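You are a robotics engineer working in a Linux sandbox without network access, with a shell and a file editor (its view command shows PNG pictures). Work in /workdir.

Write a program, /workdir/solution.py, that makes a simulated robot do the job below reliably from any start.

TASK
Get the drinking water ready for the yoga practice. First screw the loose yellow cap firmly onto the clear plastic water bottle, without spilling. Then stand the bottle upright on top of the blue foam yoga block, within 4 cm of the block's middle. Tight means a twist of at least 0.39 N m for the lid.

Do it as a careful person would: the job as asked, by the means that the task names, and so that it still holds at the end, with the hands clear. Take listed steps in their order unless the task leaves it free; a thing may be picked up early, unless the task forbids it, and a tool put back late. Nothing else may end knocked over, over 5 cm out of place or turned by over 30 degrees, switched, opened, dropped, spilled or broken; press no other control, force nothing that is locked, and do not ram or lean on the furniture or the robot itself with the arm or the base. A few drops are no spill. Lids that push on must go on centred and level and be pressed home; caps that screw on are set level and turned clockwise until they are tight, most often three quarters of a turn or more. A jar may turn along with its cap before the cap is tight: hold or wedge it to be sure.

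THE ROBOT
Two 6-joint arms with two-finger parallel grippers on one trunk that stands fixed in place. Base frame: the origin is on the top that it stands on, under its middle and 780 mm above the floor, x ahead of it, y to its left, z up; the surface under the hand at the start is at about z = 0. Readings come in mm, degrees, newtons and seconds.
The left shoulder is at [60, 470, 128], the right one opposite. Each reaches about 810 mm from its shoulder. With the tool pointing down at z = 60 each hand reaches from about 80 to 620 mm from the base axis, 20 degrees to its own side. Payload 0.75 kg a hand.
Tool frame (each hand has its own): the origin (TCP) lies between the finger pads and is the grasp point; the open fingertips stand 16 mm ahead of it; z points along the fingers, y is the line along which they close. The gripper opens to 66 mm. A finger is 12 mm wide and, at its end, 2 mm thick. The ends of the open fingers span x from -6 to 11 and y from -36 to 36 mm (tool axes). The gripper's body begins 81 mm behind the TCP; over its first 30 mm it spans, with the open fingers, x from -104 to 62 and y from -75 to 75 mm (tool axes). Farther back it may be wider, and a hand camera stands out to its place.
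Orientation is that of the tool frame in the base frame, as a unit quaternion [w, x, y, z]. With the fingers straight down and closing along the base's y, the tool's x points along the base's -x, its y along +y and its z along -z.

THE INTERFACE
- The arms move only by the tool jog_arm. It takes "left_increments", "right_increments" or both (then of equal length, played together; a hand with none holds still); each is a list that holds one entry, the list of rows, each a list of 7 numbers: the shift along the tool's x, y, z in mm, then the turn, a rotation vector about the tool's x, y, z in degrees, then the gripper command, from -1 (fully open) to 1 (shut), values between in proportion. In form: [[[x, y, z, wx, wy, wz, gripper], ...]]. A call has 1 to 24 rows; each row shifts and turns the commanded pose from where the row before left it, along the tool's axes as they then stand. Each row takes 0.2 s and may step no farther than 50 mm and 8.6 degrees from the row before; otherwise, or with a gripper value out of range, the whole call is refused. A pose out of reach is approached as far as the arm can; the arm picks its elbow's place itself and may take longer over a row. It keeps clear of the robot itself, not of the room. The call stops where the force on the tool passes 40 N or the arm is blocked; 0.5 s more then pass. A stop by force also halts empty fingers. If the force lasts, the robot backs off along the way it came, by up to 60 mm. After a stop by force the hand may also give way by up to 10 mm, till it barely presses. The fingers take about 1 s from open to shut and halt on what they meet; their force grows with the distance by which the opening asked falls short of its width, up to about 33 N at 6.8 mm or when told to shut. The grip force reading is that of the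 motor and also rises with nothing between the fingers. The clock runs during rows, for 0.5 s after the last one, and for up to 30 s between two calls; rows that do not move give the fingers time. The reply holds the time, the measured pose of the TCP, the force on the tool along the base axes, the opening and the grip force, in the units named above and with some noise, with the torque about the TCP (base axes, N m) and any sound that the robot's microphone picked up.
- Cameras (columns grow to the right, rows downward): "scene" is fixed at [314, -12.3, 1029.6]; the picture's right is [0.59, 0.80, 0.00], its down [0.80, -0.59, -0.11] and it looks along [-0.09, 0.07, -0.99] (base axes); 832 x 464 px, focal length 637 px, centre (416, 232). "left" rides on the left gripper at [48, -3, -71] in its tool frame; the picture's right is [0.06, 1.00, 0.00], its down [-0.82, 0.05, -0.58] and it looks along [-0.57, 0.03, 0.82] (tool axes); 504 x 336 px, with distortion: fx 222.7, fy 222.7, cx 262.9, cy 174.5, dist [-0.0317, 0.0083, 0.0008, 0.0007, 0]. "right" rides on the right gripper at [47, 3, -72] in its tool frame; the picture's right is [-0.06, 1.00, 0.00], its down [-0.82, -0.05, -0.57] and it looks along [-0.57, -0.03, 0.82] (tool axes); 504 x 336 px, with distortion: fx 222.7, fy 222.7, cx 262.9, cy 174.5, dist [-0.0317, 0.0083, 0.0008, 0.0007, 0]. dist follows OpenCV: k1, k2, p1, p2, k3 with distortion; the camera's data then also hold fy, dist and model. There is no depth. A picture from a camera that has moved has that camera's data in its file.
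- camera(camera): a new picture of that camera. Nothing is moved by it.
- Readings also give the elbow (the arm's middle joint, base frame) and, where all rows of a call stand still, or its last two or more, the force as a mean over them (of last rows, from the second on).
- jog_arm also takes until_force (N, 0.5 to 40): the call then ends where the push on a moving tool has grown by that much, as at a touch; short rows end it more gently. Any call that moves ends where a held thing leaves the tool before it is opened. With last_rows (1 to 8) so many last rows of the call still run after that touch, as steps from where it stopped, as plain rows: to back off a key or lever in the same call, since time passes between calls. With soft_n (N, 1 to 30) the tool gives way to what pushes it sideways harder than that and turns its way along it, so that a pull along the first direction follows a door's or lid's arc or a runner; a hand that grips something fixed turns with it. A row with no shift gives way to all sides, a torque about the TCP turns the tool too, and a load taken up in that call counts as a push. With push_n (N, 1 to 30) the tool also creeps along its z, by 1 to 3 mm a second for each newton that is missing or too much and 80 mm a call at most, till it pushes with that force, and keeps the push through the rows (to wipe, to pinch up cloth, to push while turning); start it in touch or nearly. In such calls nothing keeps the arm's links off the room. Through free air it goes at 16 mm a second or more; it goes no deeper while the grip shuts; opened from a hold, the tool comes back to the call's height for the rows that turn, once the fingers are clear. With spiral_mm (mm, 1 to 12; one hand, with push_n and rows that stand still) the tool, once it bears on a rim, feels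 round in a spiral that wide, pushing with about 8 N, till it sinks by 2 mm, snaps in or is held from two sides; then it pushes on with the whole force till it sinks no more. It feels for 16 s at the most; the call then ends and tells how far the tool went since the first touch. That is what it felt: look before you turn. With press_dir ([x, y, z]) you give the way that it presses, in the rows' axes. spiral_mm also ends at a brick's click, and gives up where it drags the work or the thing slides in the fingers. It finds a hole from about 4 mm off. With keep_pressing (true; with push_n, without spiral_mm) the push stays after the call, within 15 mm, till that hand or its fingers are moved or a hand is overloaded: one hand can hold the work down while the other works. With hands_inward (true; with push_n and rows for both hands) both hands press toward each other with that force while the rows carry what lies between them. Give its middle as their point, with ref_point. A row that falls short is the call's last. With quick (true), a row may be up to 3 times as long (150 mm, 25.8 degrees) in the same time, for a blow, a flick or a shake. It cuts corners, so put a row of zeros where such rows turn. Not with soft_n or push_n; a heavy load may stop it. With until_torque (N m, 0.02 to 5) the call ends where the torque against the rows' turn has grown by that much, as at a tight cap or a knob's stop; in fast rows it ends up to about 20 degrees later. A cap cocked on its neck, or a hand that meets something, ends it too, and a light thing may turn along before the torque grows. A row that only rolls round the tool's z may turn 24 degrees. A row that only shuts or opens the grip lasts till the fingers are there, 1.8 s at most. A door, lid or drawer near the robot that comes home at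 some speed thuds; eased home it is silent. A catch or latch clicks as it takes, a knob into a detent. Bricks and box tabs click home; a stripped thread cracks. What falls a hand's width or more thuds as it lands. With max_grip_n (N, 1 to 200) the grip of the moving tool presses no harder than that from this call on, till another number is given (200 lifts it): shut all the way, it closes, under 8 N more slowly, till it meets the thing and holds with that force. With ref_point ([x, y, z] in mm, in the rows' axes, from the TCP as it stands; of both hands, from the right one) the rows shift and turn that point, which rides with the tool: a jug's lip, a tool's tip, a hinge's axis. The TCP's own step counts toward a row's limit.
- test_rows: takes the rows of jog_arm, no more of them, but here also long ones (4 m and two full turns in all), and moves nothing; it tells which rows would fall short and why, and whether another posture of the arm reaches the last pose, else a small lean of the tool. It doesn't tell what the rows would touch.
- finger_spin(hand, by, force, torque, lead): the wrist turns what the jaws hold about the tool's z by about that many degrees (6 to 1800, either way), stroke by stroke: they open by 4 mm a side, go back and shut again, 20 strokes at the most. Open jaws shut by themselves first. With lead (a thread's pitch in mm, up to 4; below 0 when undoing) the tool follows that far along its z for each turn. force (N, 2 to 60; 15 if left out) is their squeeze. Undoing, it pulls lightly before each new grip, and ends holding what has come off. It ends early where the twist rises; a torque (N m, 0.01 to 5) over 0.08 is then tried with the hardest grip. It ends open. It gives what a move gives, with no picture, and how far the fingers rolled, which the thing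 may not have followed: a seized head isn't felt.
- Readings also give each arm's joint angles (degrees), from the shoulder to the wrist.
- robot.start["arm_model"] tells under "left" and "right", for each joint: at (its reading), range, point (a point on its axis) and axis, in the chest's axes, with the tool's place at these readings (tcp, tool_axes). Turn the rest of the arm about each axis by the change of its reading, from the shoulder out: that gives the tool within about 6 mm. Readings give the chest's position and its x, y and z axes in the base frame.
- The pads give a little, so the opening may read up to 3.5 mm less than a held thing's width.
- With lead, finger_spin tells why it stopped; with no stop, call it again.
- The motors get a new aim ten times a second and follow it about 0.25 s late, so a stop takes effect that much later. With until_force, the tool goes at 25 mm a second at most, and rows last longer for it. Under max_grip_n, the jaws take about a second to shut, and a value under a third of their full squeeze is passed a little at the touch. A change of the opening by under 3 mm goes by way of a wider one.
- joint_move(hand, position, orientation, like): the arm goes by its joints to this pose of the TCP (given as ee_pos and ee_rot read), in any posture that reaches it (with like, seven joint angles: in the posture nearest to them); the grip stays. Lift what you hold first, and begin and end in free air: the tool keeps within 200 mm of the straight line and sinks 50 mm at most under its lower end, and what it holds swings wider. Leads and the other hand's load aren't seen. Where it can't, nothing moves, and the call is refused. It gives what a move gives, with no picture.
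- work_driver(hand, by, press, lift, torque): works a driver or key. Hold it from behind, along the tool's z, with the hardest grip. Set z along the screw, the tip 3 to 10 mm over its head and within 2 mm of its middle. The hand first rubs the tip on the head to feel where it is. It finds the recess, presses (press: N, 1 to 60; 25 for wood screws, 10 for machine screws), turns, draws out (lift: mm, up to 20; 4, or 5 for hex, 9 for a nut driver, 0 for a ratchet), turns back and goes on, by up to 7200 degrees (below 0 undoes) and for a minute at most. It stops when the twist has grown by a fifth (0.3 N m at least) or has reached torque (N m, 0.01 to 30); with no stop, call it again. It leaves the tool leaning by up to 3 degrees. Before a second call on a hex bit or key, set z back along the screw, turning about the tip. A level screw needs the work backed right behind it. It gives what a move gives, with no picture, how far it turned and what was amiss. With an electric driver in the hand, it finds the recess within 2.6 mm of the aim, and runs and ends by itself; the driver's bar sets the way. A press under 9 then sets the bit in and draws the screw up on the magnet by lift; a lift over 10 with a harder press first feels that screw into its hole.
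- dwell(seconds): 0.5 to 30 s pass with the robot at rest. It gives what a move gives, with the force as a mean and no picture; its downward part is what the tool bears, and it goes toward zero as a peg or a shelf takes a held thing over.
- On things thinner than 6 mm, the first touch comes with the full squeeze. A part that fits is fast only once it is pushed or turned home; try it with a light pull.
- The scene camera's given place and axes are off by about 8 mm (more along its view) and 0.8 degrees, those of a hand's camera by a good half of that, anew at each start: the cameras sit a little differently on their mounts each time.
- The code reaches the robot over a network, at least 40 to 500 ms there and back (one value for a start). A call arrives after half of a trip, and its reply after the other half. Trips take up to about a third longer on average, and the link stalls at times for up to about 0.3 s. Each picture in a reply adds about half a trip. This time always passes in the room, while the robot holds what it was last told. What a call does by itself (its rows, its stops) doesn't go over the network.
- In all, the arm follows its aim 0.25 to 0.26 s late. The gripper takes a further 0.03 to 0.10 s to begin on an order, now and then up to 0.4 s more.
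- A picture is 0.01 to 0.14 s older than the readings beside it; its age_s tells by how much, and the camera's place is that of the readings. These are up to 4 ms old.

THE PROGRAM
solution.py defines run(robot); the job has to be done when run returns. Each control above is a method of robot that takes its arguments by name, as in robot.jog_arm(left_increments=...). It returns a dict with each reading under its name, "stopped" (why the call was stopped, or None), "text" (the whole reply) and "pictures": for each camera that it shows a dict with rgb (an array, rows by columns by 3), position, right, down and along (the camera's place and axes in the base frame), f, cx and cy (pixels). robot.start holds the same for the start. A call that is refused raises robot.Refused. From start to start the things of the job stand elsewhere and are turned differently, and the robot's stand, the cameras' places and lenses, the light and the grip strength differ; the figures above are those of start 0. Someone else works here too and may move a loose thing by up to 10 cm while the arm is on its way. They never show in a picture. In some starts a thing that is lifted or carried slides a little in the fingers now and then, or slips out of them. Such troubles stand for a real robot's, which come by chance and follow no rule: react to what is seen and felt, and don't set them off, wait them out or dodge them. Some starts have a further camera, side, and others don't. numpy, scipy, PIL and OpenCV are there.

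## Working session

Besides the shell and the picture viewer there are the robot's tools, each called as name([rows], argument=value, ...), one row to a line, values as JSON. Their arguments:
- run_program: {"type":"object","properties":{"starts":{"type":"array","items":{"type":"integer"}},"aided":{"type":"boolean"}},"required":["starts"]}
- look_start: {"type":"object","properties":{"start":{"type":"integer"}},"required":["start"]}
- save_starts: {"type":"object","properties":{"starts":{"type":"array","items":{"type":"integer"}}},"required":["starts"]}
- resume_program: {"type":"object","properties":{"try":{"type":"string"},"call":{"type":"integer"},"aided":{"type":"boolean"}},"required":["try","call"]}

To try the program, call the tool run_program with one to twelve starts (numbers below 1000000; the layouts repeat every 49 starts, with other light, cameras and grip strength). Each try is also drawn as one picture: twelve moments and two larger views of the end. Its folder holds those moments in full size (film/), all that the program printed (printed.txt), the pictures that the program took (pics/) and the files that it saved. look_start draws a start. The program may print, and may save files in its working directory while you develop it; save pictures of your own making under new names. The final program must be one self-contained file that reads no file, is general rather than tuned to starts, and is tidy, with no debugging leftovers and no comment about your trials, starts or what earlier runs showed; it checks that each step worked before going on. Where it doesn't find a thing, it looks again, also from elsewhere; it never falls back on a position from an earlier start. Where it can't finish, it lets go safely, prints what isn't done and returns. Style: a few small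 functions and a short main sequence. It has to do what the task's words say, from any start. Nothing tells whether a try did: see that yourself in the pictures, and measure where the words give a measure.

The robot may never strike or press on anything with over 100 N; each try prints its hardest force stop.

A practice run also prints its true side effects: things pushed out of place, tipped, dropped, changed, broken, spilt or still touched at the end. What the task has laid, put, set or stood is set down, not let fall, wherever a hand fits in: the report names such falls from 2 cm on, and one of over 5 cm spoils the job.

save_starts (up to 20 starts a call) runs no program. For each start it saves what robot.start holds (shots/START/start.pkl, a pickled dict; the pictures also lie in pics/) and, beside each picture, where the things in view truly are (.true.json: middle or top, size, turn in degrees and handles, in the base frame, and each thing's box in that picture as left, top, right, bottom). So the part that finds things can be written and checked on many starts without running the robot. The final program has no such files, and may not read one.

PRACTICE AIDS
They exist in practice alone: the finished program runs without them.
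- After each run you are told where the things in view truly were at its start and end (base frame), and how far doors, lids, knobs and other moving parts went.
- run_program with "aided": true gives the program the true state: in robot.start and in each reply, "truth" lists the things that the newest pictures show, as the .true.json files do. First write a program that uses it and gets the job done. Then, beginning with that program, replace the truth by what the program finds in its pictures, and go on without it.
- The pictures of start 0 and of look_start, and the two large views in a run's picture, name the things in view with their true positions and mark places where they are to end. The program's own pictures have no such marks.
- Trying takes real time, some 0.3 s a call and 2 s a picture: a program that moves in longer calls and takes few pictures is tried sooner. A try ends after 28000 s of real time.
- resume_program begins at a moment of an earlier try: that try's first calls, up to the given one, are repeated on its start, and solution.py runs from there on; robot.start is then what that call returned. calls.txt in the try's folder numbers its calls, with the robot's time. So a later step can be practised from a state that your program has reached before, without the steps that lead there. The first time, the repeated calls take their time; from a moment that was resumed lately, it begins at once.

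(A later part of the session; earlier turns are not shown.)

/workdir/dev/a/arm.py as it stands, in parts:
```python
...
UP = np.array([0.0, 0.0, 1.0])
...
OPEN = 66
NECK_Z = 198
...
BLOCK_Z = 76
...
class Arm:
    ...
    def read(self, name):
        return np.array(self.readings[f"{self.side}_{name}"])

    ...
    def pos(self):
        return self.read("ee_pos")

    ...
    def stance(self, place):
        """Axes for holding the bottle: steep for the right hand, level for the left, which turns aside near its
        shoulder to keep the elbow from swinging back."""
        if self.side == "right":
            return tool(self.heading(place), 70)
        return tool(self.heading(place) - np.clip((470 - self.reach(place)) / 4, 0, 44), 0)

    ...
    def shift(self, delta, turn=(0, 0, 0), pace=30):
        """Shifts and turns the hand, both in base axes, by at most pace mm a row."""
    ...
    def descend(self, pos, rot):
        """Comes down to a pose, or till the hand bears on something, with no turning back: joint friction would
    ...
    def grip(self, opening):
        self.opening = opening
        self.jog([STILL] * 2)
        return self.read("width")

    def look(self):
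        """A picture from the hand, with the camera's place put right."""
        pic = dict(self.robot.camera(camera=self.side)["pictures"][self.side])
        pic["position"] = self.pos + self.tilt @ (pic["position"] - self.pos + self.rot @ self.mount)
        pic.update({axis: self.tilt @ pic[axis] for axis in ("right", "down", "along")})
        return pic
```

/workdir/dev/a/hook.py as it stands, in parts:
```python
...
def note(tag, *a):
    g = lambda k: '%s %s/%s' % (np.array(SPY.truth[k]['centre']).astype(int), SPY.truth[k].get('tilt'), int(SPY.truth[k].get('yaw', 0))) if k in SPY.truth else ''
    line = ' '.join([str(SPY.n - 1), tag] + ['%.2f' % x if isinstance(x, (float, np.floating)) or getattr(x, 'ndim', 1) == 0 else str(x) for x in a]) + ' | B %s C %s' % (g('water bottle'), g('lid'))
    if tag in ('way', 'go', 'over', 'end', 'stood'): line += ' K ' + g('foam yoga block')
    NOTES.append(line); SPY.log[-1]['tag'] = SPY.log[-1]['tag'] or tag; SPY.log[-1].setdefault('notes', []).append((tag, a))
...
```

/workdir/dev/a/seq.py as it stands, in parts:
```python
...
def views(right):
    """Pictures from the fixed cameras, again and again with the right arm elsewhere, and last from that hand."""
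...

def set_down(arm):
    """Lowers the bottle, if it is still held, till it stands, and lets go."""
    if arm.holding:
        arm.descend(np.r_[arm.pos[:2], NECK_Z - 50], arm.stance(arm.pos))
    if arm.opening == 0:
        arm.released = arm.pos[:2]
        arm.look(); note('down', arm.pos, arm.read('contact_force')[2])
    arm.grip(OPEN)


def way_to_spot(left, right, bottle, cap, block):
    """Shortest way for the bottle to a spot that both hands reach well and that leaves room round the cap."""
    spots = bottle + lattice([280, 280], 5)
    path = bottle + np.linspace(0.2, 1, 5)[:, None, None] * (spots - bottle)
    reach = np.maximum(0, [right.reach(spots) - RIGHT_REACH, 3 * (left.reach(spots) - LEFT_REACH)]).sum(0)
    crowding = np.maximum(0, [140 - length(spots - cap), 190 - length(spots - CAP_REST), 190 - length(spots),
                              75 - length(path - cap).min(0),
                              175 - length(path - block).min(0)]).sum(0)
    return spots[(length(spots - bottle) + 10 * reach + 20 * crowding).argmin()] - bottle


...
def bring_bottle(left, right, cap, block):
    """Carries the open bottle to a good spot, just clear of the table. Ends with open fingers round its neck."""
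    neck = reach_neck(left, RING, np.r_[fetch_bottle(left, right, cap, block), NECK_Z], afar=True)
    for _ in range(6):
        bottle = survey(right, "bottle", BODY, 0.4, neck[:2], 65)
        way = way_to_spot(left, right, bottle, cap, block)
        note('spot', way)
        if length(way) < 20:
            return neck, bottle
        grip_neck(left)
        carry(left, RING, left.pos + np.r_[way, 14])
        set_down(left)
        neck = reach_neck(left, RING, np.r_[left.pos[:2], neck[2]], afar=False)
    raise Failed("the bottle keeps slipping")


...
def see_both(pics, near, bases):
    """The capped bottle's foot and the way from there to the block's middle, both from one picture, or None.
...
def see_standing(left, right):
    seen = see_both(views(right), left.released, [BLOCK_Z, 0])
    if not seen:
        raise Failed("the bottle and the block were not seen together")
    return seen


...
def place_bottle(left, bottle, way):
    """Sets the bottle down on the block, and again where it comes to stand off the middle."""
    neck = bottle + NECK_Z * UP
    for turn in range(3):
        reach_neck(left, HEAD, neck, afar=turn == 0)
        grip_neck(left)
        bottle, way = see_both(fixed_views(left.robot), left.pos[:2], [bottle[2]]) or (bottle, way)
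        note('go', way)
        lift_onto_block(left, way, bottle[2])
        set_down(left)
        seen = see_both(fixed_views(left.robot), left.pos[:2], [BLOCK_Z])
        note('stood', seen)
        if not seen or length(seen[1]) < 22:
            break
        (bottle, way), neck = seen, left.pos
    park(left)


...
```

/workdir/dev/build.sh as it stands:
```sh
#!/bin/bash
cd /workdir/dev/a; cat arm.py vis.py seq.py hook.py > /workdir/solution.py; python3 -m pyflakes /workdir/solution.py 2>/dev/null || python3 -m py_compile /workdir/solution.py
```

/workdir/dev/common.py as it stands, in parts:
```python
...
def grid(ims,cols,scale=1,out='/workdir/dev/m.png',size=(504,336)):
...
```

resume_program(try="026_start20", call=330, aided=true)

```text
start 20: the program ran to its end; ended at 422 s after 9 calls; force stops 0; side effects: water bottle/cap is still touched; picture: runs/027_start20/film.png
truly, at the start (base frame, mm): water bottle middle [163.0, -142.0, 107.0], turned -162.0 degrees; foam yoga block middle [359.0, 126.0, 38.0], turned 166.0 degrees; lid middle [230.0, -250.0, 7.0], turned -90.0 degrees; hand towel middle [491.0, 470.0, 3.0]; cork yoga block middle [420.0, -650.0, 38.0], turned -2.0 degrees; flaxseed eye pillow middle [226.0, -625.0, 12.0]
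truly, at the end (base frame, mm): water bottle middle [377.0, 137.0, 183.0], turned -143.0 degrees; foam yoga block middle [359.0, 126.0, 38.0], turned 166.0 degrees; lid middle [379.0, 138.0, 288.0], turned -71.0 degrees
0 [351.6, 132.3, 282.3] 25.7 [4.9, -4.2, 11.3] [365.0, 127.0, 183.0] [364.0, 124.0, 288.0] 2
28 [351.6, 132.6, 282.5] 27.9 [0.8, 0.1, 1.0] [367.0, 130.0, 184.0] [363.0, 126.0, 288.0] 3
33 [351.8, 132.7, 282.6] 33.1 [0.7, 0.4, 0.2] [369.0, 131.0, 183.0] [366.0, 128.0, 288.0] 2
38 [351.9, 132.9, 282.5] 38.4 [1.7, 0.3, 0.6] [370.0, 132.0, 183.0] [368.0, 130.0, 288.0] 1
44 [352.0, 133.0, 282.4] 44.3 [1.6, 0.4, 1.2] [372.0, 133.0, 183.0] [371.0, 131.0, 288.0] 1
50 [351.2, 131.9, 281.9] 50.3 [-3.6, 0.5, 0.6] [373.0, 134.0, 183.0] [372.0, 133.0, 288.0] 1
58 [351.0, 131.8, 281.7] 58.3 [-1.6, 1.8, -2.2] [375.0, 135.0, 183.0] [375.0, 135.0, 288.0] 0
66 [351.8, 132.5, 281.4] 66.0 [0.6, 1.6, -3.2] [377.0, 137.0, 183.0] [379.0, 138.0, 288.0] 1
66 [351.8, 132.4, 281.4] 66.0 [1.0, 1.9, -2.2] [377.0, 137.0, 183.0] [379.0, 138.0, 288.0] 1
```

```bash
cd /workdir; cat > solution.py <<'E'
import numpy as np
def run(robot):
    def j(rows,w,**k):
        r=robot.jog_arm(left_increments=[[[*x,1-2*w/66] for x in rows]],**k)
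        T={t['name']:t for t in r['truth']}
        print(w,r['left_ee_pos'],r['left_width'],r['left_contact_force'],T['water bottle']['centre'],T['lid']['centre'],T['water bottle']['tilt'])
        robot.camera(camera='left')
    for w in (0,44,66): j([[0]*6]*2,w)
    robot.camera(camera='right')
    for i in range(5): j([[3,0,0,0,0,0]]*2,66)
E
```

```text
(no output)
```

resume_program(try="026_start20", call=330, aided=true)

```text
start 20: the program ran to its end; ended at 423 s after 17 calls; force stops 0; side effects: water bottle is still touched; picture: runs/028_start20/film.png
truly, at the start (base frame, mm): water bottle middle [163.0, -142.0, 107.0], turned -162.0 degrees; foam yoga block middle [359.0, 126.0, 38.0], turned 166.0 degrees; lid middle [230.0, -250.0, 7.0], turned -90.0 degrees; hand towel middle [491.0, 470.0, 3.0]; cork yoga block middle [420.0, -650.0, 38.0], turned -2.0 degrees; flaxseed eye pillow middle [226.0, -625.0, 12.0]
truly, at the end (base frame, mm): water bottle middle [369.0, 135.0, 184.0], turned -144.0 degrees; foam yoga block middle [359.0, 126.0, 38.0], turned 166.0 degrees; lid middle [357.0, 129.0, 289.0], turned -72.0 degrees; hand towel middle [491.0, 470.0, 3.0]
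0 [351.4, 132.3, 282.3] 25.2 [4.9, -3.1, 10.5] [365.0, 127.0, 183.0] [364.0, 124.0, 288.0] 2
44 [351.6, 132.6, 282.3] 43.4 [1.8, 0.5, -0.2] [372.0, 132.0, 183.0] [370.0, 130.0, 288.0] 1
66 [351.8, 132.7, 282.1] 65.5 [1.8, 1.2, 0.0] [380.0, 139.0, 183.0] [379.0, 137.0, 288.0] 1
66 [352.8, 133.1, 265.6] 65.6 [2.2, 0.7, 8.8] [377.0, 139.0, 183.0] [373.0, 137.0, 288.0] 2
66 [353.2, 131.9, 258.6] 65.6 [-1.0, 1.7, 6.2] [375.0, 138.0, 184.0] [370.0, 134.0, 289.0] 3
66 [353.1, 131.8, 253.2] 65.6 [2.0, -0.9, 7.9] [374.0, 137.0, 184.0] [366.0, 133.0, 289.0] 4
66 [353.3, 130.9, 246.4] 65.6 [1.8, 0.4, 7.3] [371.0, 136.0, 184.0] [362.0, 131.0, 289.0] 6
66 [353.2, 130.8, 241.0] 65.5 [3.2, 1.3, 8.7] [369.0, 135.0, 184.0] [357.0, 129.0, 289.0] 7
```

```bash
cd /workdir/dev; ls ../runs/028_start20/pics | grep png | tr '\n' ' '; python3 - <<'E'
from common import *
fs=sorted(glob.glob('/workdir/runs/028_start20/pics/*left.png'))[-8:]
grid([(cv2.imread(f)[70:250,170:440,::-1],f[-12:]) for f in (fs[0],fs[1],fs[2],fs[4],fs[6],fs[7])],3,0.9)
E
```

```text
372_left.png 374_left.png 376_left.png 378_left.png 379_right.png 381_left.png 383_left.png 385_left.png 387_left.png 389_left.png 
```

View /workdir/dev/m.png

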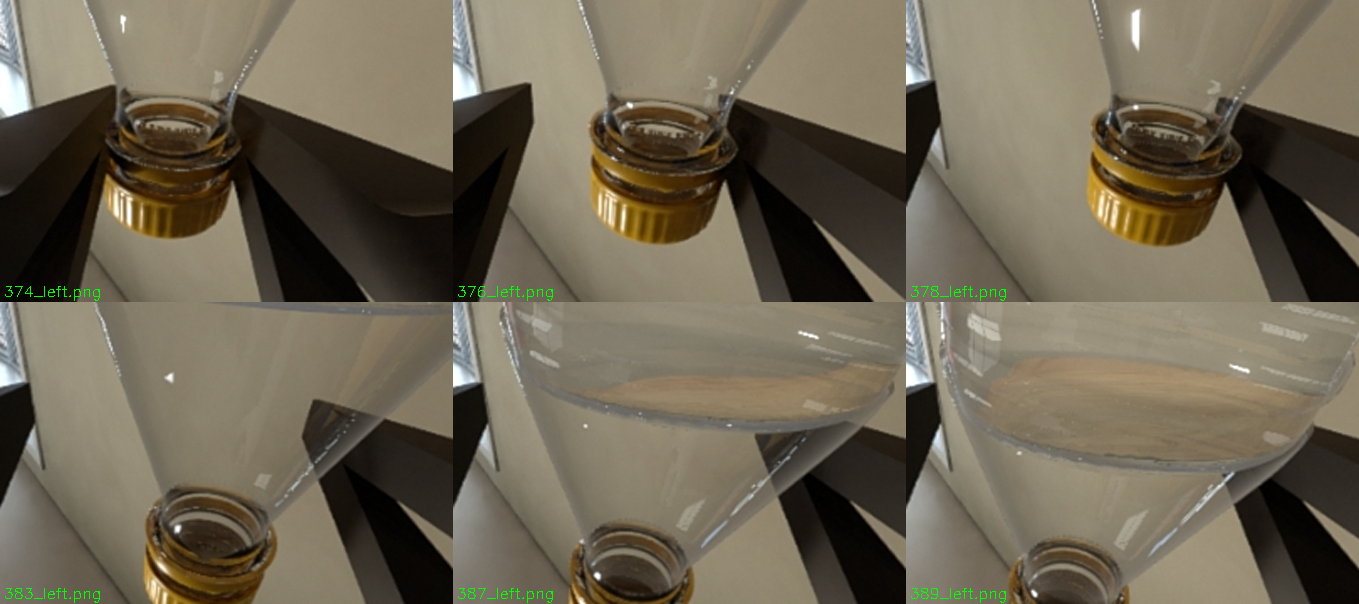

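```bash
cd /workdir; cat > solution.py <<'E'
import numpy as np
def run(robot):
    def j(rows,w,**k):
        r=robot.jog_arm(left_increments=[[[*x,1-2*w/66] for x in rows]],**k)
        T={t['name']:t for t in r['truth']}
        print(w,r['left_ee_pos'],r['left_width'],r['left_contact_force'],T['water bottle']['centre'],T['lid']['centre'],T['water bottle']['tilt'],[k for k in r if 'reach' in k])
    j([[2,0,0,0,0,0]]*2,33)
    j([[2,0,0,0,0,0]]*2,33)
    j([[0]*6]*2,66)
    j([[0,0,-10,0,0,0]]*3,66)
E
```

```text
(no output)
```

resume_program(try="026_start20", call=330, aided=true)

```text
start 20: the program ran to its end; ended at 415 s after 4 calls; force stops 0; side effects: none; picture: runs/029_start20/film.png
truly, at the start (base frame, mm): water bottle middle [163.0, -142.0, 107.0], turned -162.0 degrees; foam yoga block middle [359.0, 126.0, 38.0], turned 166.0 degrees; lid middle [230.0, -250.0, 7.0], turned -90.0 degrees; hand towel middle [491.0, 470.0, 3.0]; cork yoga block middle [420.0, -650.0, 38.0], turned -2.0 degrees; flaxseed eye pillow middle [226.0, -625.0, 12.0]
truly, at the end (base frame, mm): water bottle middle [367.0, 130.0, 183.0], turned -141.0 degrees; foam yoga block middle [359.0, 126.0, 38.0], turned 166.0 degrees; lid middle [367.0, 130.0, 288.0], turned -69.0 degrees; hand towel middle [491.0, 470.0, 3.0]
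33 [352.8, 132.3, 269.1] 32.8 [1.6, -0.1, 10.2] [365.0, 129.0, 182.0] [363.0, 128.0, 288.0] 1 []
33 [352.8, 132.1, 268.6] 33.3 [2.6, -0.5, 12.3] [365.0, 129.0, 182.0] [363.0, 127.0, 287.0] 1 []
66 [353.0, 132.3, 268.8] 66.0 [2.6, -0.1, 0.4] [367.0, 130.0, 183.0] [367.0, 130.0, 288.0] 0 []
66 [335.7, 151.9, 251.2] 66.0 [7.2, -8.9, -3.4] [367.0, 130.0, 183.0] [367.0, 130.0, 288.0] 0 []
```

```bash
cd /workdir; sed -i '/j(\[\[2,0,0,0,0,0\]\]\*2,33)/d; s/    j(\[\[0\]\*6\]\*2,66)/    j([[2,0,0,0,0,0]]*2,66); j([[0]*6]*2,66)/' solution.py; tail -3 solution.py
```

```text
        print(w,r['left_ee_pos'],r['left_width'],r['left_contact_force'],T['water bottle']['centre'],T['lid']['centre'],T['water bottle']['tilt'],[k for k in r if 'reach' in k])
    j([[2,0,0,0,0,0]]*2,66); j([[0]*6]*2,66)
    j([[0,0,-10,0,0,0]]*3,66)
```

resume_program(try="026_start20", call=330, aided=true)

```text
start 20: the program ran to its end; ended at 413 s after 3 calls; force stops 0; side effects: none; picture: runs/030_start20/film.png
truly, at the start (base frame, mm): water bottle middle [163.0, -142.0, 107.0], turned -162.0 degrees; foam yoga block middle [359.0, 126.0, 38.0], turned 166.0 degrees; lid middle [230.0, -250.0, 7.0], turned -90.0 degrees; hand towel middle [491.0, 470.0, 3.0]; cork yoga block middle [420.0, -650.0, 38.0], turned -2.0 degrees; flaxseed eye pillow middle [226.0, -625.0, 12.0]
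truly, at the end (base frame, mm): water bottle middle [367.0, 130.0, 183.0], turned -141.0 degrees; foam yoga block middle [359.0, 126.0, 38.0], turned 166.0 degrees; lid middle [367.0, 130.0, 288.0], turned -69.0 degrees; hand towel middle [491.0, 470.0, 3.0]
66 [351.9, 131.1, 263.6] 65.2 [0.2, -0.8, 7.4] [367.0, 130.0, 182.0] [367.0, 130.0, 288.0] 0 []
66 [351.8, 131.2, 263.1] 65.2 [-0.4, 0.1, 5.4] [367.0, 130.0, 183.0] [367.0, 130.0, 288.0] 0 []
66 [336.8, 153.1, 252.8] 65.2 [6.8, -9.6, 0.1] [367.0, 130.0, 183.0] [367.0, 130.0, 288.0] 0 []
```

```bash
cd /workdir/dev; python3 - <<'E'
p='a/seq.py'; s=open(p).read()
a=s.index("def set_down"); b=s.index("def way_to_spot")
s=s[:a]+'''def set_down(arm):
    """Lowers the bottle, if it is still held, till it stands, and lets go, sinking to get clear of the neck's flange."""
    if arm.holding:
        arm.descend(np.r_[arm.pos[:2], NECK_Z - 50], arm.stance(arm.pos))
    if arm.opening == 0:
        arm.look(); note('down', arm.pos, arm.read('contact_force')[2])
        arm.released, arm.opening = arm.pos, OPEN
        arm.shift(-4 * UP if arm.read("width") < 34 else 0 * UP, pace=3)
    arm.grip(OPEN)


'''+s[b:]
s=s.replace("see_both(views(right), left.released, [BLOCK_Z, 0])","see_both(views(right), left.released[:2], [BLOCK_Z, 0])")
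s=s.replace("(bottle, way), neck = seen, left.pos","(bottle, way), neck = seen, left.released")
s=s.replace("np.r_[left.pos[:2], neck[2]], afar=False","np.r_[left.released[:2], neck[2]], afar=False")
open(p,'w').write(s)
E
./build.sh; awk '$1>=190 && $1<=240' /workdir/runs/026_start17/notes.txt | cut -c1-150
```

```text
191 cap 0.93 [ 282.2 -362.     6.5] [ 296.6 -359.4  170.2] | B [222 -79 107] 0/50 C [ 281 -360    7] 0/-126
193 cap 0.77 [ 281.9 -361.9    6.5] [ 283.5 -361.4   61.7] | B [222 -79 107] 0/50 C [ 281 -360    7] 0/-126
193 lean [ 3.3 -0.4  0. ] | B [222 -79 107] 0/50 C [ 281 -360    7] 0/-126
198 cap 0.64 [ 282.1 -361.8    6.5] [ 283.2 -364.9   40.9] | B [222 -79 107] 0/50 C [ 281 -360    7] 0/-126
204 touch [ 283.  -364.1   16.2] [-0.6  0.9  7.3] | B [222 -79 107] 0/50 C [ 281 -360    7] 0/-126
207 capgrip [ 281.1 -361.3   40.8] 30.40 | B [222 -79 107] 0/50 C [ 279 -356   31] 1/-127
212 neck 0.82 [223.8 -81.8 201. ] [218.1 -98.8 283.4] | B [222 -79 107] 0/50 C [217 -96 276] 8/167
215 pair 0.89 [2.8 0.6 9.9] [  0.6   2.8 -55.3] | B [222 -79 107] 0/50 C [215 -83 258] 8/167
217 pair 0.94 [2.9 0.7 9.9] [ -1.3   2.5 -47.2] | B [222 -79 107] 0/50 C [214 -83 250] 8/167
224 pair 0.84 [ 3.1  0.5 10. ] [  0.6   0.6 -18.6] | B [222 -79 107] 0/50 C [218 -80 218] 8/167
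224 slide 5 [1.6 0.3] 0.00 [ 3.7 10.2 17.8] | B [222 -79 107] 0/50 C [218 -80 218] 8/167
226 pair 0.88 [2.8 0.4 9.9] [ -0.    0.7 -18.9] | B [222 -79 107] 0/50 C [218 -81 218] 8/167
226 slide 5 [2.2 0.2] 0.30 [ -4.4 -11.2  -3.5] | B [222 -79 107] 0/50 C [218 -81 218] 8/167
228 pair 0.44 [ 3.3  0.6 10. ] [-17.   13.3 -16.8] | B [222 -79 107] 0/50 C [221 -79 215] 8/167
228 slide 5 [-1.8 -0.3] -3.20 [-1.5  0.4  7.7] | B [222 -79 107] 0/50 C [221 -79 215] 8/167
230 pair 0.42 [ 3.3  0.8 10. ] [-15.6  10.1 -16.3] | B [222 -79 107] 0/50 C [222 -79 214] 8/167
230 slide 5 [-2.6 -0.5] -3.70 [-5.2 -7.2  8.5] | B [222 -79 107] 0/50 C [222 -79 214] 8/167
232 seated [223.6 -82.1 221.3] 30.40 5 -4.10 [ -6.5 -13.4  10. ] | B [222 -79 107] 0/50 C [222 -79 214] 5/167
232 FAILED the cap does not go onto the neck | B [222 -79 107] 0/50 C [222 -79 214] 5/167
240 laid [ 296.2 -359.7   21.9] | B [222 -79 107] 0/50 C [ 298 -358   13] 1/123
```

run_program(starts=[23,24,26,27,28,29,30,31], aided=true)

```text
start 23: the program ran to its end; ended at 384 s after 320 calls; force stops 0; side effects: none; picture: runs/031_start23/film.png
truly, at the start (base frame, mm): water bottle middle [329.0, -76.0, 107.0], turned -14.0 degrees; foam yoga block middle [409.0, 149.0, 38.0], turned 157.0 degrees; lid middle [280.0, -250.0, 7.0], turned -90.0 degrees; hand towel middle [541.0, 470.0, 3.0]
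truly, at the end (base frame, mm): water bottle middle [404.0, 138.0, 183.0], turned 10.0 degrees; foam yoga block middle [409.0, 149.0, 38.0], turned 157.0 degrees; lid middle [404.0, 138.0, 286.0], turned -47.0 degrees; hand towel middle [541.0, 470.0, 3.0]

start 24: the program ran to its end; ended at 324 s after 343 calls; force stops 0; side effects: none; picture: runs/031_start24/film.png
truly, at the start (base frame, mm): water bottle middle [333.0, -91.0, 107.0], turned 166.0 degrees; foam yoga block middle [316.0, 230.0, 38.0], turned 40.0 degrees; lid middle [230.0, -150.0, 7.0], turned -90.0 degrees
truly, at the end (base frame, mm): water bottle middle [306.0, 230.0, 183.0], turned 152.0 degrees; foam yoga block middle [316.0, 230.0, 38.0], turned 40.0 degrees; lid middle [306.0, 230.0, 286.0], turned -107.0 degrees; hand towel middle [491.0, 570.0, 3.0]; flaxseed eye pillow middle [226.0, -525.0, 12.0]

start 26: the program ran to its end; ended at 436 s after 336 calls; force stops 0; side effects: none; picture: runs/031_start26/film.png
truly, at the start (base frame, mm): water bottle middle [387.0, -8.0, 107.0], turned 146.0 degrees; foam yoga block middle [306.0, 198.0, 38.0], turned 108.0 degrees; lid middle [280.0, -200.0, 7.0], turned -90.0 degrees
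truly, at the end (base frame, mm): water bottle middle [293.0, 198.0, 183.0], turned 126.0 degrees; foam yoga block middle [306.0, 198.0, 38.0], turned 108.0 degrees; lid middle [293.0, 198.0, 286.0], turned -73.0 degrees; hand towel middle [541.0, 520.0, 3.0]

start 27: the program ran to its end; ended at 327 s after 327 calls; force stops 0; side effects: none; picture: runs/031_start27/film.png
truly, at the start (base frame, mm): water bottle middle [416.0, -19.0, 107.0], turned 130.0 degrees; foam yoga block middle [191.0, 260.0, 38.0], turned -76.0 degrees; lid middle [280.0, -200.0, 7.0], turned -90.0 degrees
truly, at the end (base frame, mm): water bottle middle [190.0, 252.0, 183.0], turned 87.0 degrees; foam yoga block middle [191.0, 260.0, 38.0], turned -76.0 degrees; lid middle [190.0, 252.0, 286.0], turned -114.0 degrees; hand towel middle [541.0, 520.0, 3.0]

start 28: the program ran to its end; ended at 314 s after 299 calls; force stops 0; side effects: none; picture: runs/031_start28/film.png
truly, at the start (base frame, mm): water bottle middle [339.0, -1.0, 107.0], turned 46.0 degrees; foam yoga block middle [172.0, 232.0, 38.0], turned -28.0 degrees; lid middle [280.0, -200.0, 7.0], turned -90.0 degrees
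truly, at the end (base frame, mm): water bottle middle [160.0, 222.0, 183.0], turned -6.0 degrees; foam yoga block middle [172.0, 232.0, 38.0], turned -28.0 degrees; hand towel middle [541.0, 520.0, 3.0]; lid middle [160.0, 222.0, 286.0], turned -120.0 degrees

start 29: the program ran to its end; ended at 368 s after 389 calls; force stops 0; side effects: none; picture: runs/031_start29/film.png
truly, at the start (base frame, mm): water bottle middle [469.0, 17.0, 107.0], turned 85.0 degrees; foam yoga block middle [232.0, 261.0, 38.0], turned -82.0 degrees; lid middle [280.0, -150.0, 7.0], turned -90.0 degrees
truly, at the end (base frame, mm): water bottle middle [250.0, 276.0, 183.0], turned 32.0 degrees; foam yoga block middle [232.0, 261.0, 38.0], turned -82.0 degrees; lid middle [250.0, 276.0, 286.0], turned -105.0 degrees; hand towel middle [541.0, 570.0, 3.0]

start 30: the program ran to its end; ended at 460 s after 348 calls; force stops 0; side effects: none; picture: runs/031_start30/film.png
truly, at the start (base frame, mm): water bottle middle [381.0, -30.0, 107.0], turned -20.0 degrees; foam yoga block middle [397.0, 184.0, 38.0], turned -41.0 degrees; lid middle [280.0, -150.0, 7.0], turned -90.0 degrees
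truly, at the end (base frame, mm): water bottle middle [401.0, 188.0, 183.0], turned -11.0 degrees; foam yoga block middle [397.0, 184.0, 38.0], turned -41.0 degrees; lid middle [401.0, 188.0, 286.0], turned -130.0 degrees; hand towel middle [541.0, 570.0, 3.0]

start 31: the program ran to its end; ended at 475 s after 447 calls; force stops 0; side effects: none; picture: runs/031_start31/film.png
truly, at the start (base frame, mm): water bottle middle [444.0, -63.0, 107.0], turned 31.0 degrees; foam yoga block middle [254.0, 169.0, 38.0], turned 27.0 degrees; lid middle [280.0, -200.0, 7.0], turned -90.0 degrees; hand towel middle [541.0, 520.0, 3.0]
truly, at the end (base frame, mm): water bottle middle [255.0, 172.0, 183.0], turned 1.0 degrees; foam yoga block middle [254.0, 169.0, 38.0], turned 27.0 degrees; lid middle [255.0, 172.0, 286.0], turned -159.0 degrees; hand towel middle [541.0, 520.0, 3.0]
stand_on_block: the bottle slid in the fingers
```

```bash
cd /workdir/dev; export OMP_NUM_THREADS=1; python3 summ.py 031; grep -h " seated" ../runs/0{25,26,31}_*/notes.txt | awk '{print $0}' | sed 's/.*\] \([0-9.]*\) 5 \(-*[0-9.]*\) .*C/\2 C/' | tr '\n' ';'; echo; grep -h " stood\| end" ../runs/031_*/notes.txt | cut -c1-200
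```

```text
031_start23 off 12 z 183 cap 103 maxtilt 3 twist 0.47@273 free 0.05 n9 | ring 0.86 head 0.91 cap 0.54 neck 0.83 ht 0.57 views 8,6 held 5 slides 4 end [ 6. 10.] 321 
031_start24 off 10 z 183 cap 103 maxtilt 4 twist 0.63@269 free 0.03 n7 | ring 0.89 head 0.93 cap 0.67 neck 0.99 ht 0.63 views 8,6 held 3 slides 4 end [6. 4.] 344 
031_start26 off 13 z 183 cap 103 maxtilt 2 twist 0.61@263 free -0.02 n5 | ring 0.86 head 0.83 cap 0.78 neck 0.76 ht 0.63 views 8,6 held 3 slides 4 end [13.  2.] 337 
031_start27 off 8 z 183 cap 103 maxtilt 4 twist 0.60@266 free -0.02 n5 | ring 0.88 head 0.92 cap 0.69 neck 0.99 ht 0.62 views 10,6 held 5 slides 5 end [2. 8.] 328 
031_start28 off 16 z 183 cap 103 maxtilt 3 twist 0.58@275 free 0.09 n9 | ring 0.89 head 0.90 cap 0.65 neck 0.79 ht 0.65 views 8,6 held 1 slides 4 end [ 8. 12.] 300 
031_start29 off 23 z 183 cap 103 maxtilt 6 twist 0.60@272 free 0.06 n8 | ring 0.80 head 0.87 cap 0.63 neck 0.86 ht 0.54 views 9,6 held 2 slides 4 end [-16. -13.] 390 
031_start30 off 6 z 183 cap 103 maxtilt 2 twist 0.62@324 free 0.02 n5 | ring 0.82 head 0.86 cap 0.60 neck 0.83 ht 0.65 views 8,6 held 2 slides 6 end [-5. -7.] 349 
031_start31 off 3 z 183 cap 103 maxtilt 8 twist 0.63@319 free 0.03 n6 | ring 0.81 head 0.78 cap 0.71 neck 0.91 ht 0.64 views 8,12 held 4 slides 4 SLIP[(276, 'l')] end [-0.  1.] 448 [(277, 'the bottle slid in the fingers')]
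-5.90 C [225 -74 213] 0/172;-5.50 C [191 -63 213] 1/175;-5.70 C [ 383 -152  213] 1/-172;-5.70 C [231 -77 213] 1/178;-5.60 C [ 154 -128  213] 1/180;-4.80 C [212 -61 214] 5/147;-5.20 C [  91 -182  213] 0/162;-4.10 C [222 -79 214] 5/167;-4.40 C [224 -79 214] 4/59;-6.50 C [ 163 -144  213] 1/178;-5.80 C [191 -44 213] 1/167;-6.10 C [ 216 -190  213] 0/158;-5.80 C [ 321 -102  213] 1/-172;-6.10 C [ 365 -150  213] 0/171;-6.20 C [224 -73 213] 1/-169;-6.10 C [264 -68 213] 1/-179;-5.30 C [249 -73 213] 1/-178;-6.10 C [177 -48 213] 0/171;-4.60 C [184 -48 214] 5/168;-4.60 C [211 -74 214] 6/168;
310 stood (array([404. , 115.2,  76. ]), array([ 4. , 10.8])) | B [404 138 183] 0/10 C [404 138 286] 0/-47 K [409 149  38] 0/157
314 end [5.8 9.5] | B [404 138 183] 0/10 C [404 138 286] 0/-47 K [409 149  38] 0/157
333 stood (array([287.2, 227. ,  76. ]), array([6.2, 4.3])) | B [306 230 183] 0/152 C [306 230 286] 0/-107 K [316 230  38] 0/40
337 end [5.8 4.2] | B [306 230 183] 0/152 C [306 230 286] 0/-107 K [316 230  38] 0/40
327 stood (array([291. , 197.8,  76. ]), array([13. ,  4.2])) | B [293 198 183] 0/126 C [293 198 286] 0/-73 K [306 198  38] 0/108
330 end [13.5  2.2] | B [293 198 183] 0/126 C [293 198 286] 0/-73 K [306 198  38] 0/108
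318 stood (array([198.2, 224.4,  76. ]), array([-0.2,  9.6])) | B [190 252 183] 0/87 C [190 252 286] 0/-114 K [191 260  38] 0/-76
321 end [1.6 7.5] | B [190 252 183] 0/87 C [190 252 286] 0/-114 K [191 260  38] 0/-76
290 stood (array([144.2, 215.6,  76. ]), array([ 7.8, 14.4])) | B [160 222 183] 0/-6 C [160 222 286] 0/-120 K [172 232  38] 0/-28
293 end [ 7.6 12.4] | B [160 222 183] 0/-6 C [160 222 286] 0/-120 K [172 232  38] 0/-28
380 stood (array([264.3, 266.9,  76. ]), array([-16.3, -12.9])) | B [250 276 183] 0/32 C [250 276 286] 0/-105 K [232 261  38] 0/-82
383 end [-16.1 -12.9] | B [250 276 183] 0/32 C [250 276 286] 0/-105 K [232 261  38] 0/-82
338 stood (array([409.2, 184.7,  76. ]), array([-3.6, -7.5])) | B [401 188 183] 0/-11 C [401 188 286] 0/-130 K [397 184  38] 0/-41
342 end [-4.9 -6.7] | B [401 188 183] 0/-11 C [401 188 286] 0/-130 K [397 184  38] 0/-41
392 stood (array([270.2, 205.8,  76. ]), array([  0.4, -25.1])) | B [254 198 183] 0/-2 C [254 198 286] 0/-162 K [254 169  38] 0/27
438 stood (array([270.4, 180. ,  76. ]), array([0.3, 0.7])) | B [255 172 183] 0/1 C [255 172 286] 0/-159 K [254 169  38] 0/27
441 end [-0.1  0.8] | B [255 172 183] 0/1 C [255 172 286] 0/-159 K [254 169  38] 0/27
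```

run_program(starts=[32,33,34,35,36,37,39,69], aided=true)

```text
start 32: the program ran to its end; ended at 639 s after 550 calls; force stops 1, the hardest at 40 N; side effects: none; picture: runs/032_start32/film.png
truly, at the start (base frame, mm): water bottle middle [409.0, -106.0, 107.0], turned -56.0 degrees; foam yoga block middle [217.0, 171.0, 38.0], turned 95.0 degrees; lid middle [280.0, -200.0, 7.0], turned -90.0 degrees; hand towel middle [541.0, 520.0, 3.0]
truly, at the end (base frame, mm): water bottle middle [232.0, -69.0, 107.0], turned -69.0 degrees; foam yoga block middle [217.0, 171.0, 38.0], turned 95.0 degrees; hand towel middle [541.0, 520.0, 3.0]; lid middle [300.0, -360.0, 7.0], turned -25.0 degrees
close_bottle: the cap does not go onto the neck
close_bottle: the cap does not go onto the neck
close_bottle: the right hand does not see the cap
close_bottle: the right hand does not see the cap
close_bottle: the cap does not go onto the neck
Not done: the cap is not on tight, and the bottle is not on the block.

start 33: the program ran to its end; ended at 874 s after 963 calls; force stops 0; side effects: none; picture: runs/032_start33/film.png
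truly, at the start (base frame, mm): water bottle middle [380.0, 23.0, 107.0], turned -74.0 degrees; foam yoga block middle [111.0, 199.0, 38.0], turned 27.0 degrees; lid middle [230.0, -150.0, 7.0], turned -90.0 degrees
truly, at the end (base frame, mm): water bottle middle [106.0, 190.0, 183.0], turned -139.0 degrees; foam yoga block middle [111.0, 199.0, 38.0], turned 27.0 degrees; hand towel middle [491.0, 570.0, 3.0]
close_bottle: the left fingers missed the bottle
stand_on_block: the bottle slid in the fingers

start 34: the program ran to its end; ended at 456 s after 383 calls; force stops 0; side effects: none; picture: runs/032_start34/film.png
truly, at the start (base frame, mm): water bottle middle [354.0, -75.0, 107.0], turned -79.0 degrees; foam yoga block middle [236.0, 215.0, 38.0], turned 69.0 degrees; lid middle [280.0, -150.0, 7.0], turned -90.0 degrees
truly, at the end (base frame, mm): water bottle middle [229.0, 200.0, 183.0], turned -117.0 degrees; foam yoga block middle [236.0, 215.0, 38.0], turned 69.0 degrees; lid middle [229.0, 200.0, 286.0], turned -126.0 degrees; hand towel middle [541.0, 570.0, 3.0]

start 35: the program ran to its end; ended at 436 s after 356 calls; force stops 0; side effects: none; picture: runs/032_start35/film.png
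truly, at the start (base frame, mm): water bottle middle [190.0, -90.0, 107.0], turned 168.0 degrees; foam yoga block middle [378.0, 153.0, 38.0], turned -18.0 degrees; lid middle [230.0, -200.0, 7.0], turned -90.0 degrees; hand towel middle [491.0, 520.0, 3.0]
truly, at the end (base frame, mm): water bottle middle [389.0, 159.0, 183.0], turned -164.0 degrees; foam yoga block middle [378.0, 153.0, 38.0], turned -18.0 degrees; lid middle [389.0, 159.0, 286.0], turned -63.0 degrees; hand towel middle [491.0, 520.0, 3.0]

start 36: the program ran to its end; ended at 336 s after 316 calls; force stops 0; side effects: none; picture: runs/032_start36/film.png
truly, at the start (base frame, mm): water bottle middle [356.0, -84.0, 107.0], turned -2.0 degrees; foam yoga block middle [110.0, 205.0, 38.0], turned -63.0 degrees; lid middle [230.0, -200.0, 7.0], turned -90.0 degrees; hand towel middle [491.0, 520.0, 3.0]
truly, at the end (base frame, mm): water bottle middle [114.0, 199.0, 183.0], turned -63.0 degrees; foam yoga block middle [110.0, 205.0, 38.0], turned -63.0 degrees; hand towel middle [491.0, 520.0, 3.0]

start 37: the program ran to its end; ended at 487 s after 338 calls; force stops 0; side effects: none; picture: runs/032_start37/film.png
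truly, at the start (base frame, mm): water bottle middle [477.0, -52.0, 107.0], turned -173.0 degrees; foam yoga block middle [199.0, 251.0, 38.0], turned -12.0 degrees; lid middle [280.0, -200.0, 7.0], turned -90.0 degrees
truly, at the end (base frame, mm): water bottle middle [194.0, 246.0, 183.0], turned 138.0 degrees; foam yoga block middle [199.0, 251.0, 38.0], turned -12.0 degrees; lid middle [194.0, 246.0, 286.0], turned -114.0 degrees; hand towel middle [541.0, 520.0, 3.0]

start 39: the program ran to its end; ended at 399 s after 401 calls; force stops 0; side effects: none; picture: runs/032_start39/film.png
truly, at the start (base frame, mm): water bottle middle [356.0, -103.0, 107.0], turned -166.0 degrees; foam yoga block middle [440.0, 130.0, 38.0], turned 70.0 degrees; lid middle [280.0, -250.0, 7.0], turned -90.0 degrees; hand towel middle [541.0, 470.0, 3.0]
truly, at the end (base frame, mm): water bottle middle [453.0, 131.0, 183.0], turned -142.0 degrees; foam yoga block middle [440.0, 130.0, 38.0], turned 70.0 degrees; lid middle [453.0, 131.0, 286.0], turned -56.0 degrees; hand towel middle [541.0, 470.0, 3.0]

start 69: the program ran to its end; ended at 84 s after 75 calls; force stops 0; side effects: none; picture: runs/032_start69/film.png
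truly, at the start (base frame, mm): water bottle middle [163.0, -142.0, 107.0], turned -162.0 degrees; foam yoga block middle [359.0, 126.0, 38.0], turned 166.0 degrees; lid middle [230.0, -250.0, 7.0], turned -90.0 degrees; hand towel middle [491.0, 470.0, 3.0]
truly, at the end (base frame, mm): water bottle middle [163.0, -142.0, 107.0], turned -162.0 degrees; foam yoga block middle [359.0, 126.0, 38.0], turned 166.0 degrees; lid middle [230.0, -250.0, 7.0], turned -90.0 degrees; hand towel middle [491.0, 470.0, 3.0]
close_bottle: the cap lies too near the bottle
close_bottle: the cap lies too near the bottle
close_bottle: the cap lies too near the bottle
close_bottle: the cap lies too near the bottle
close_bottle: the cap lies too near the bottle
Not done: the cap is not on tight, and the bottle is not on the block.
```

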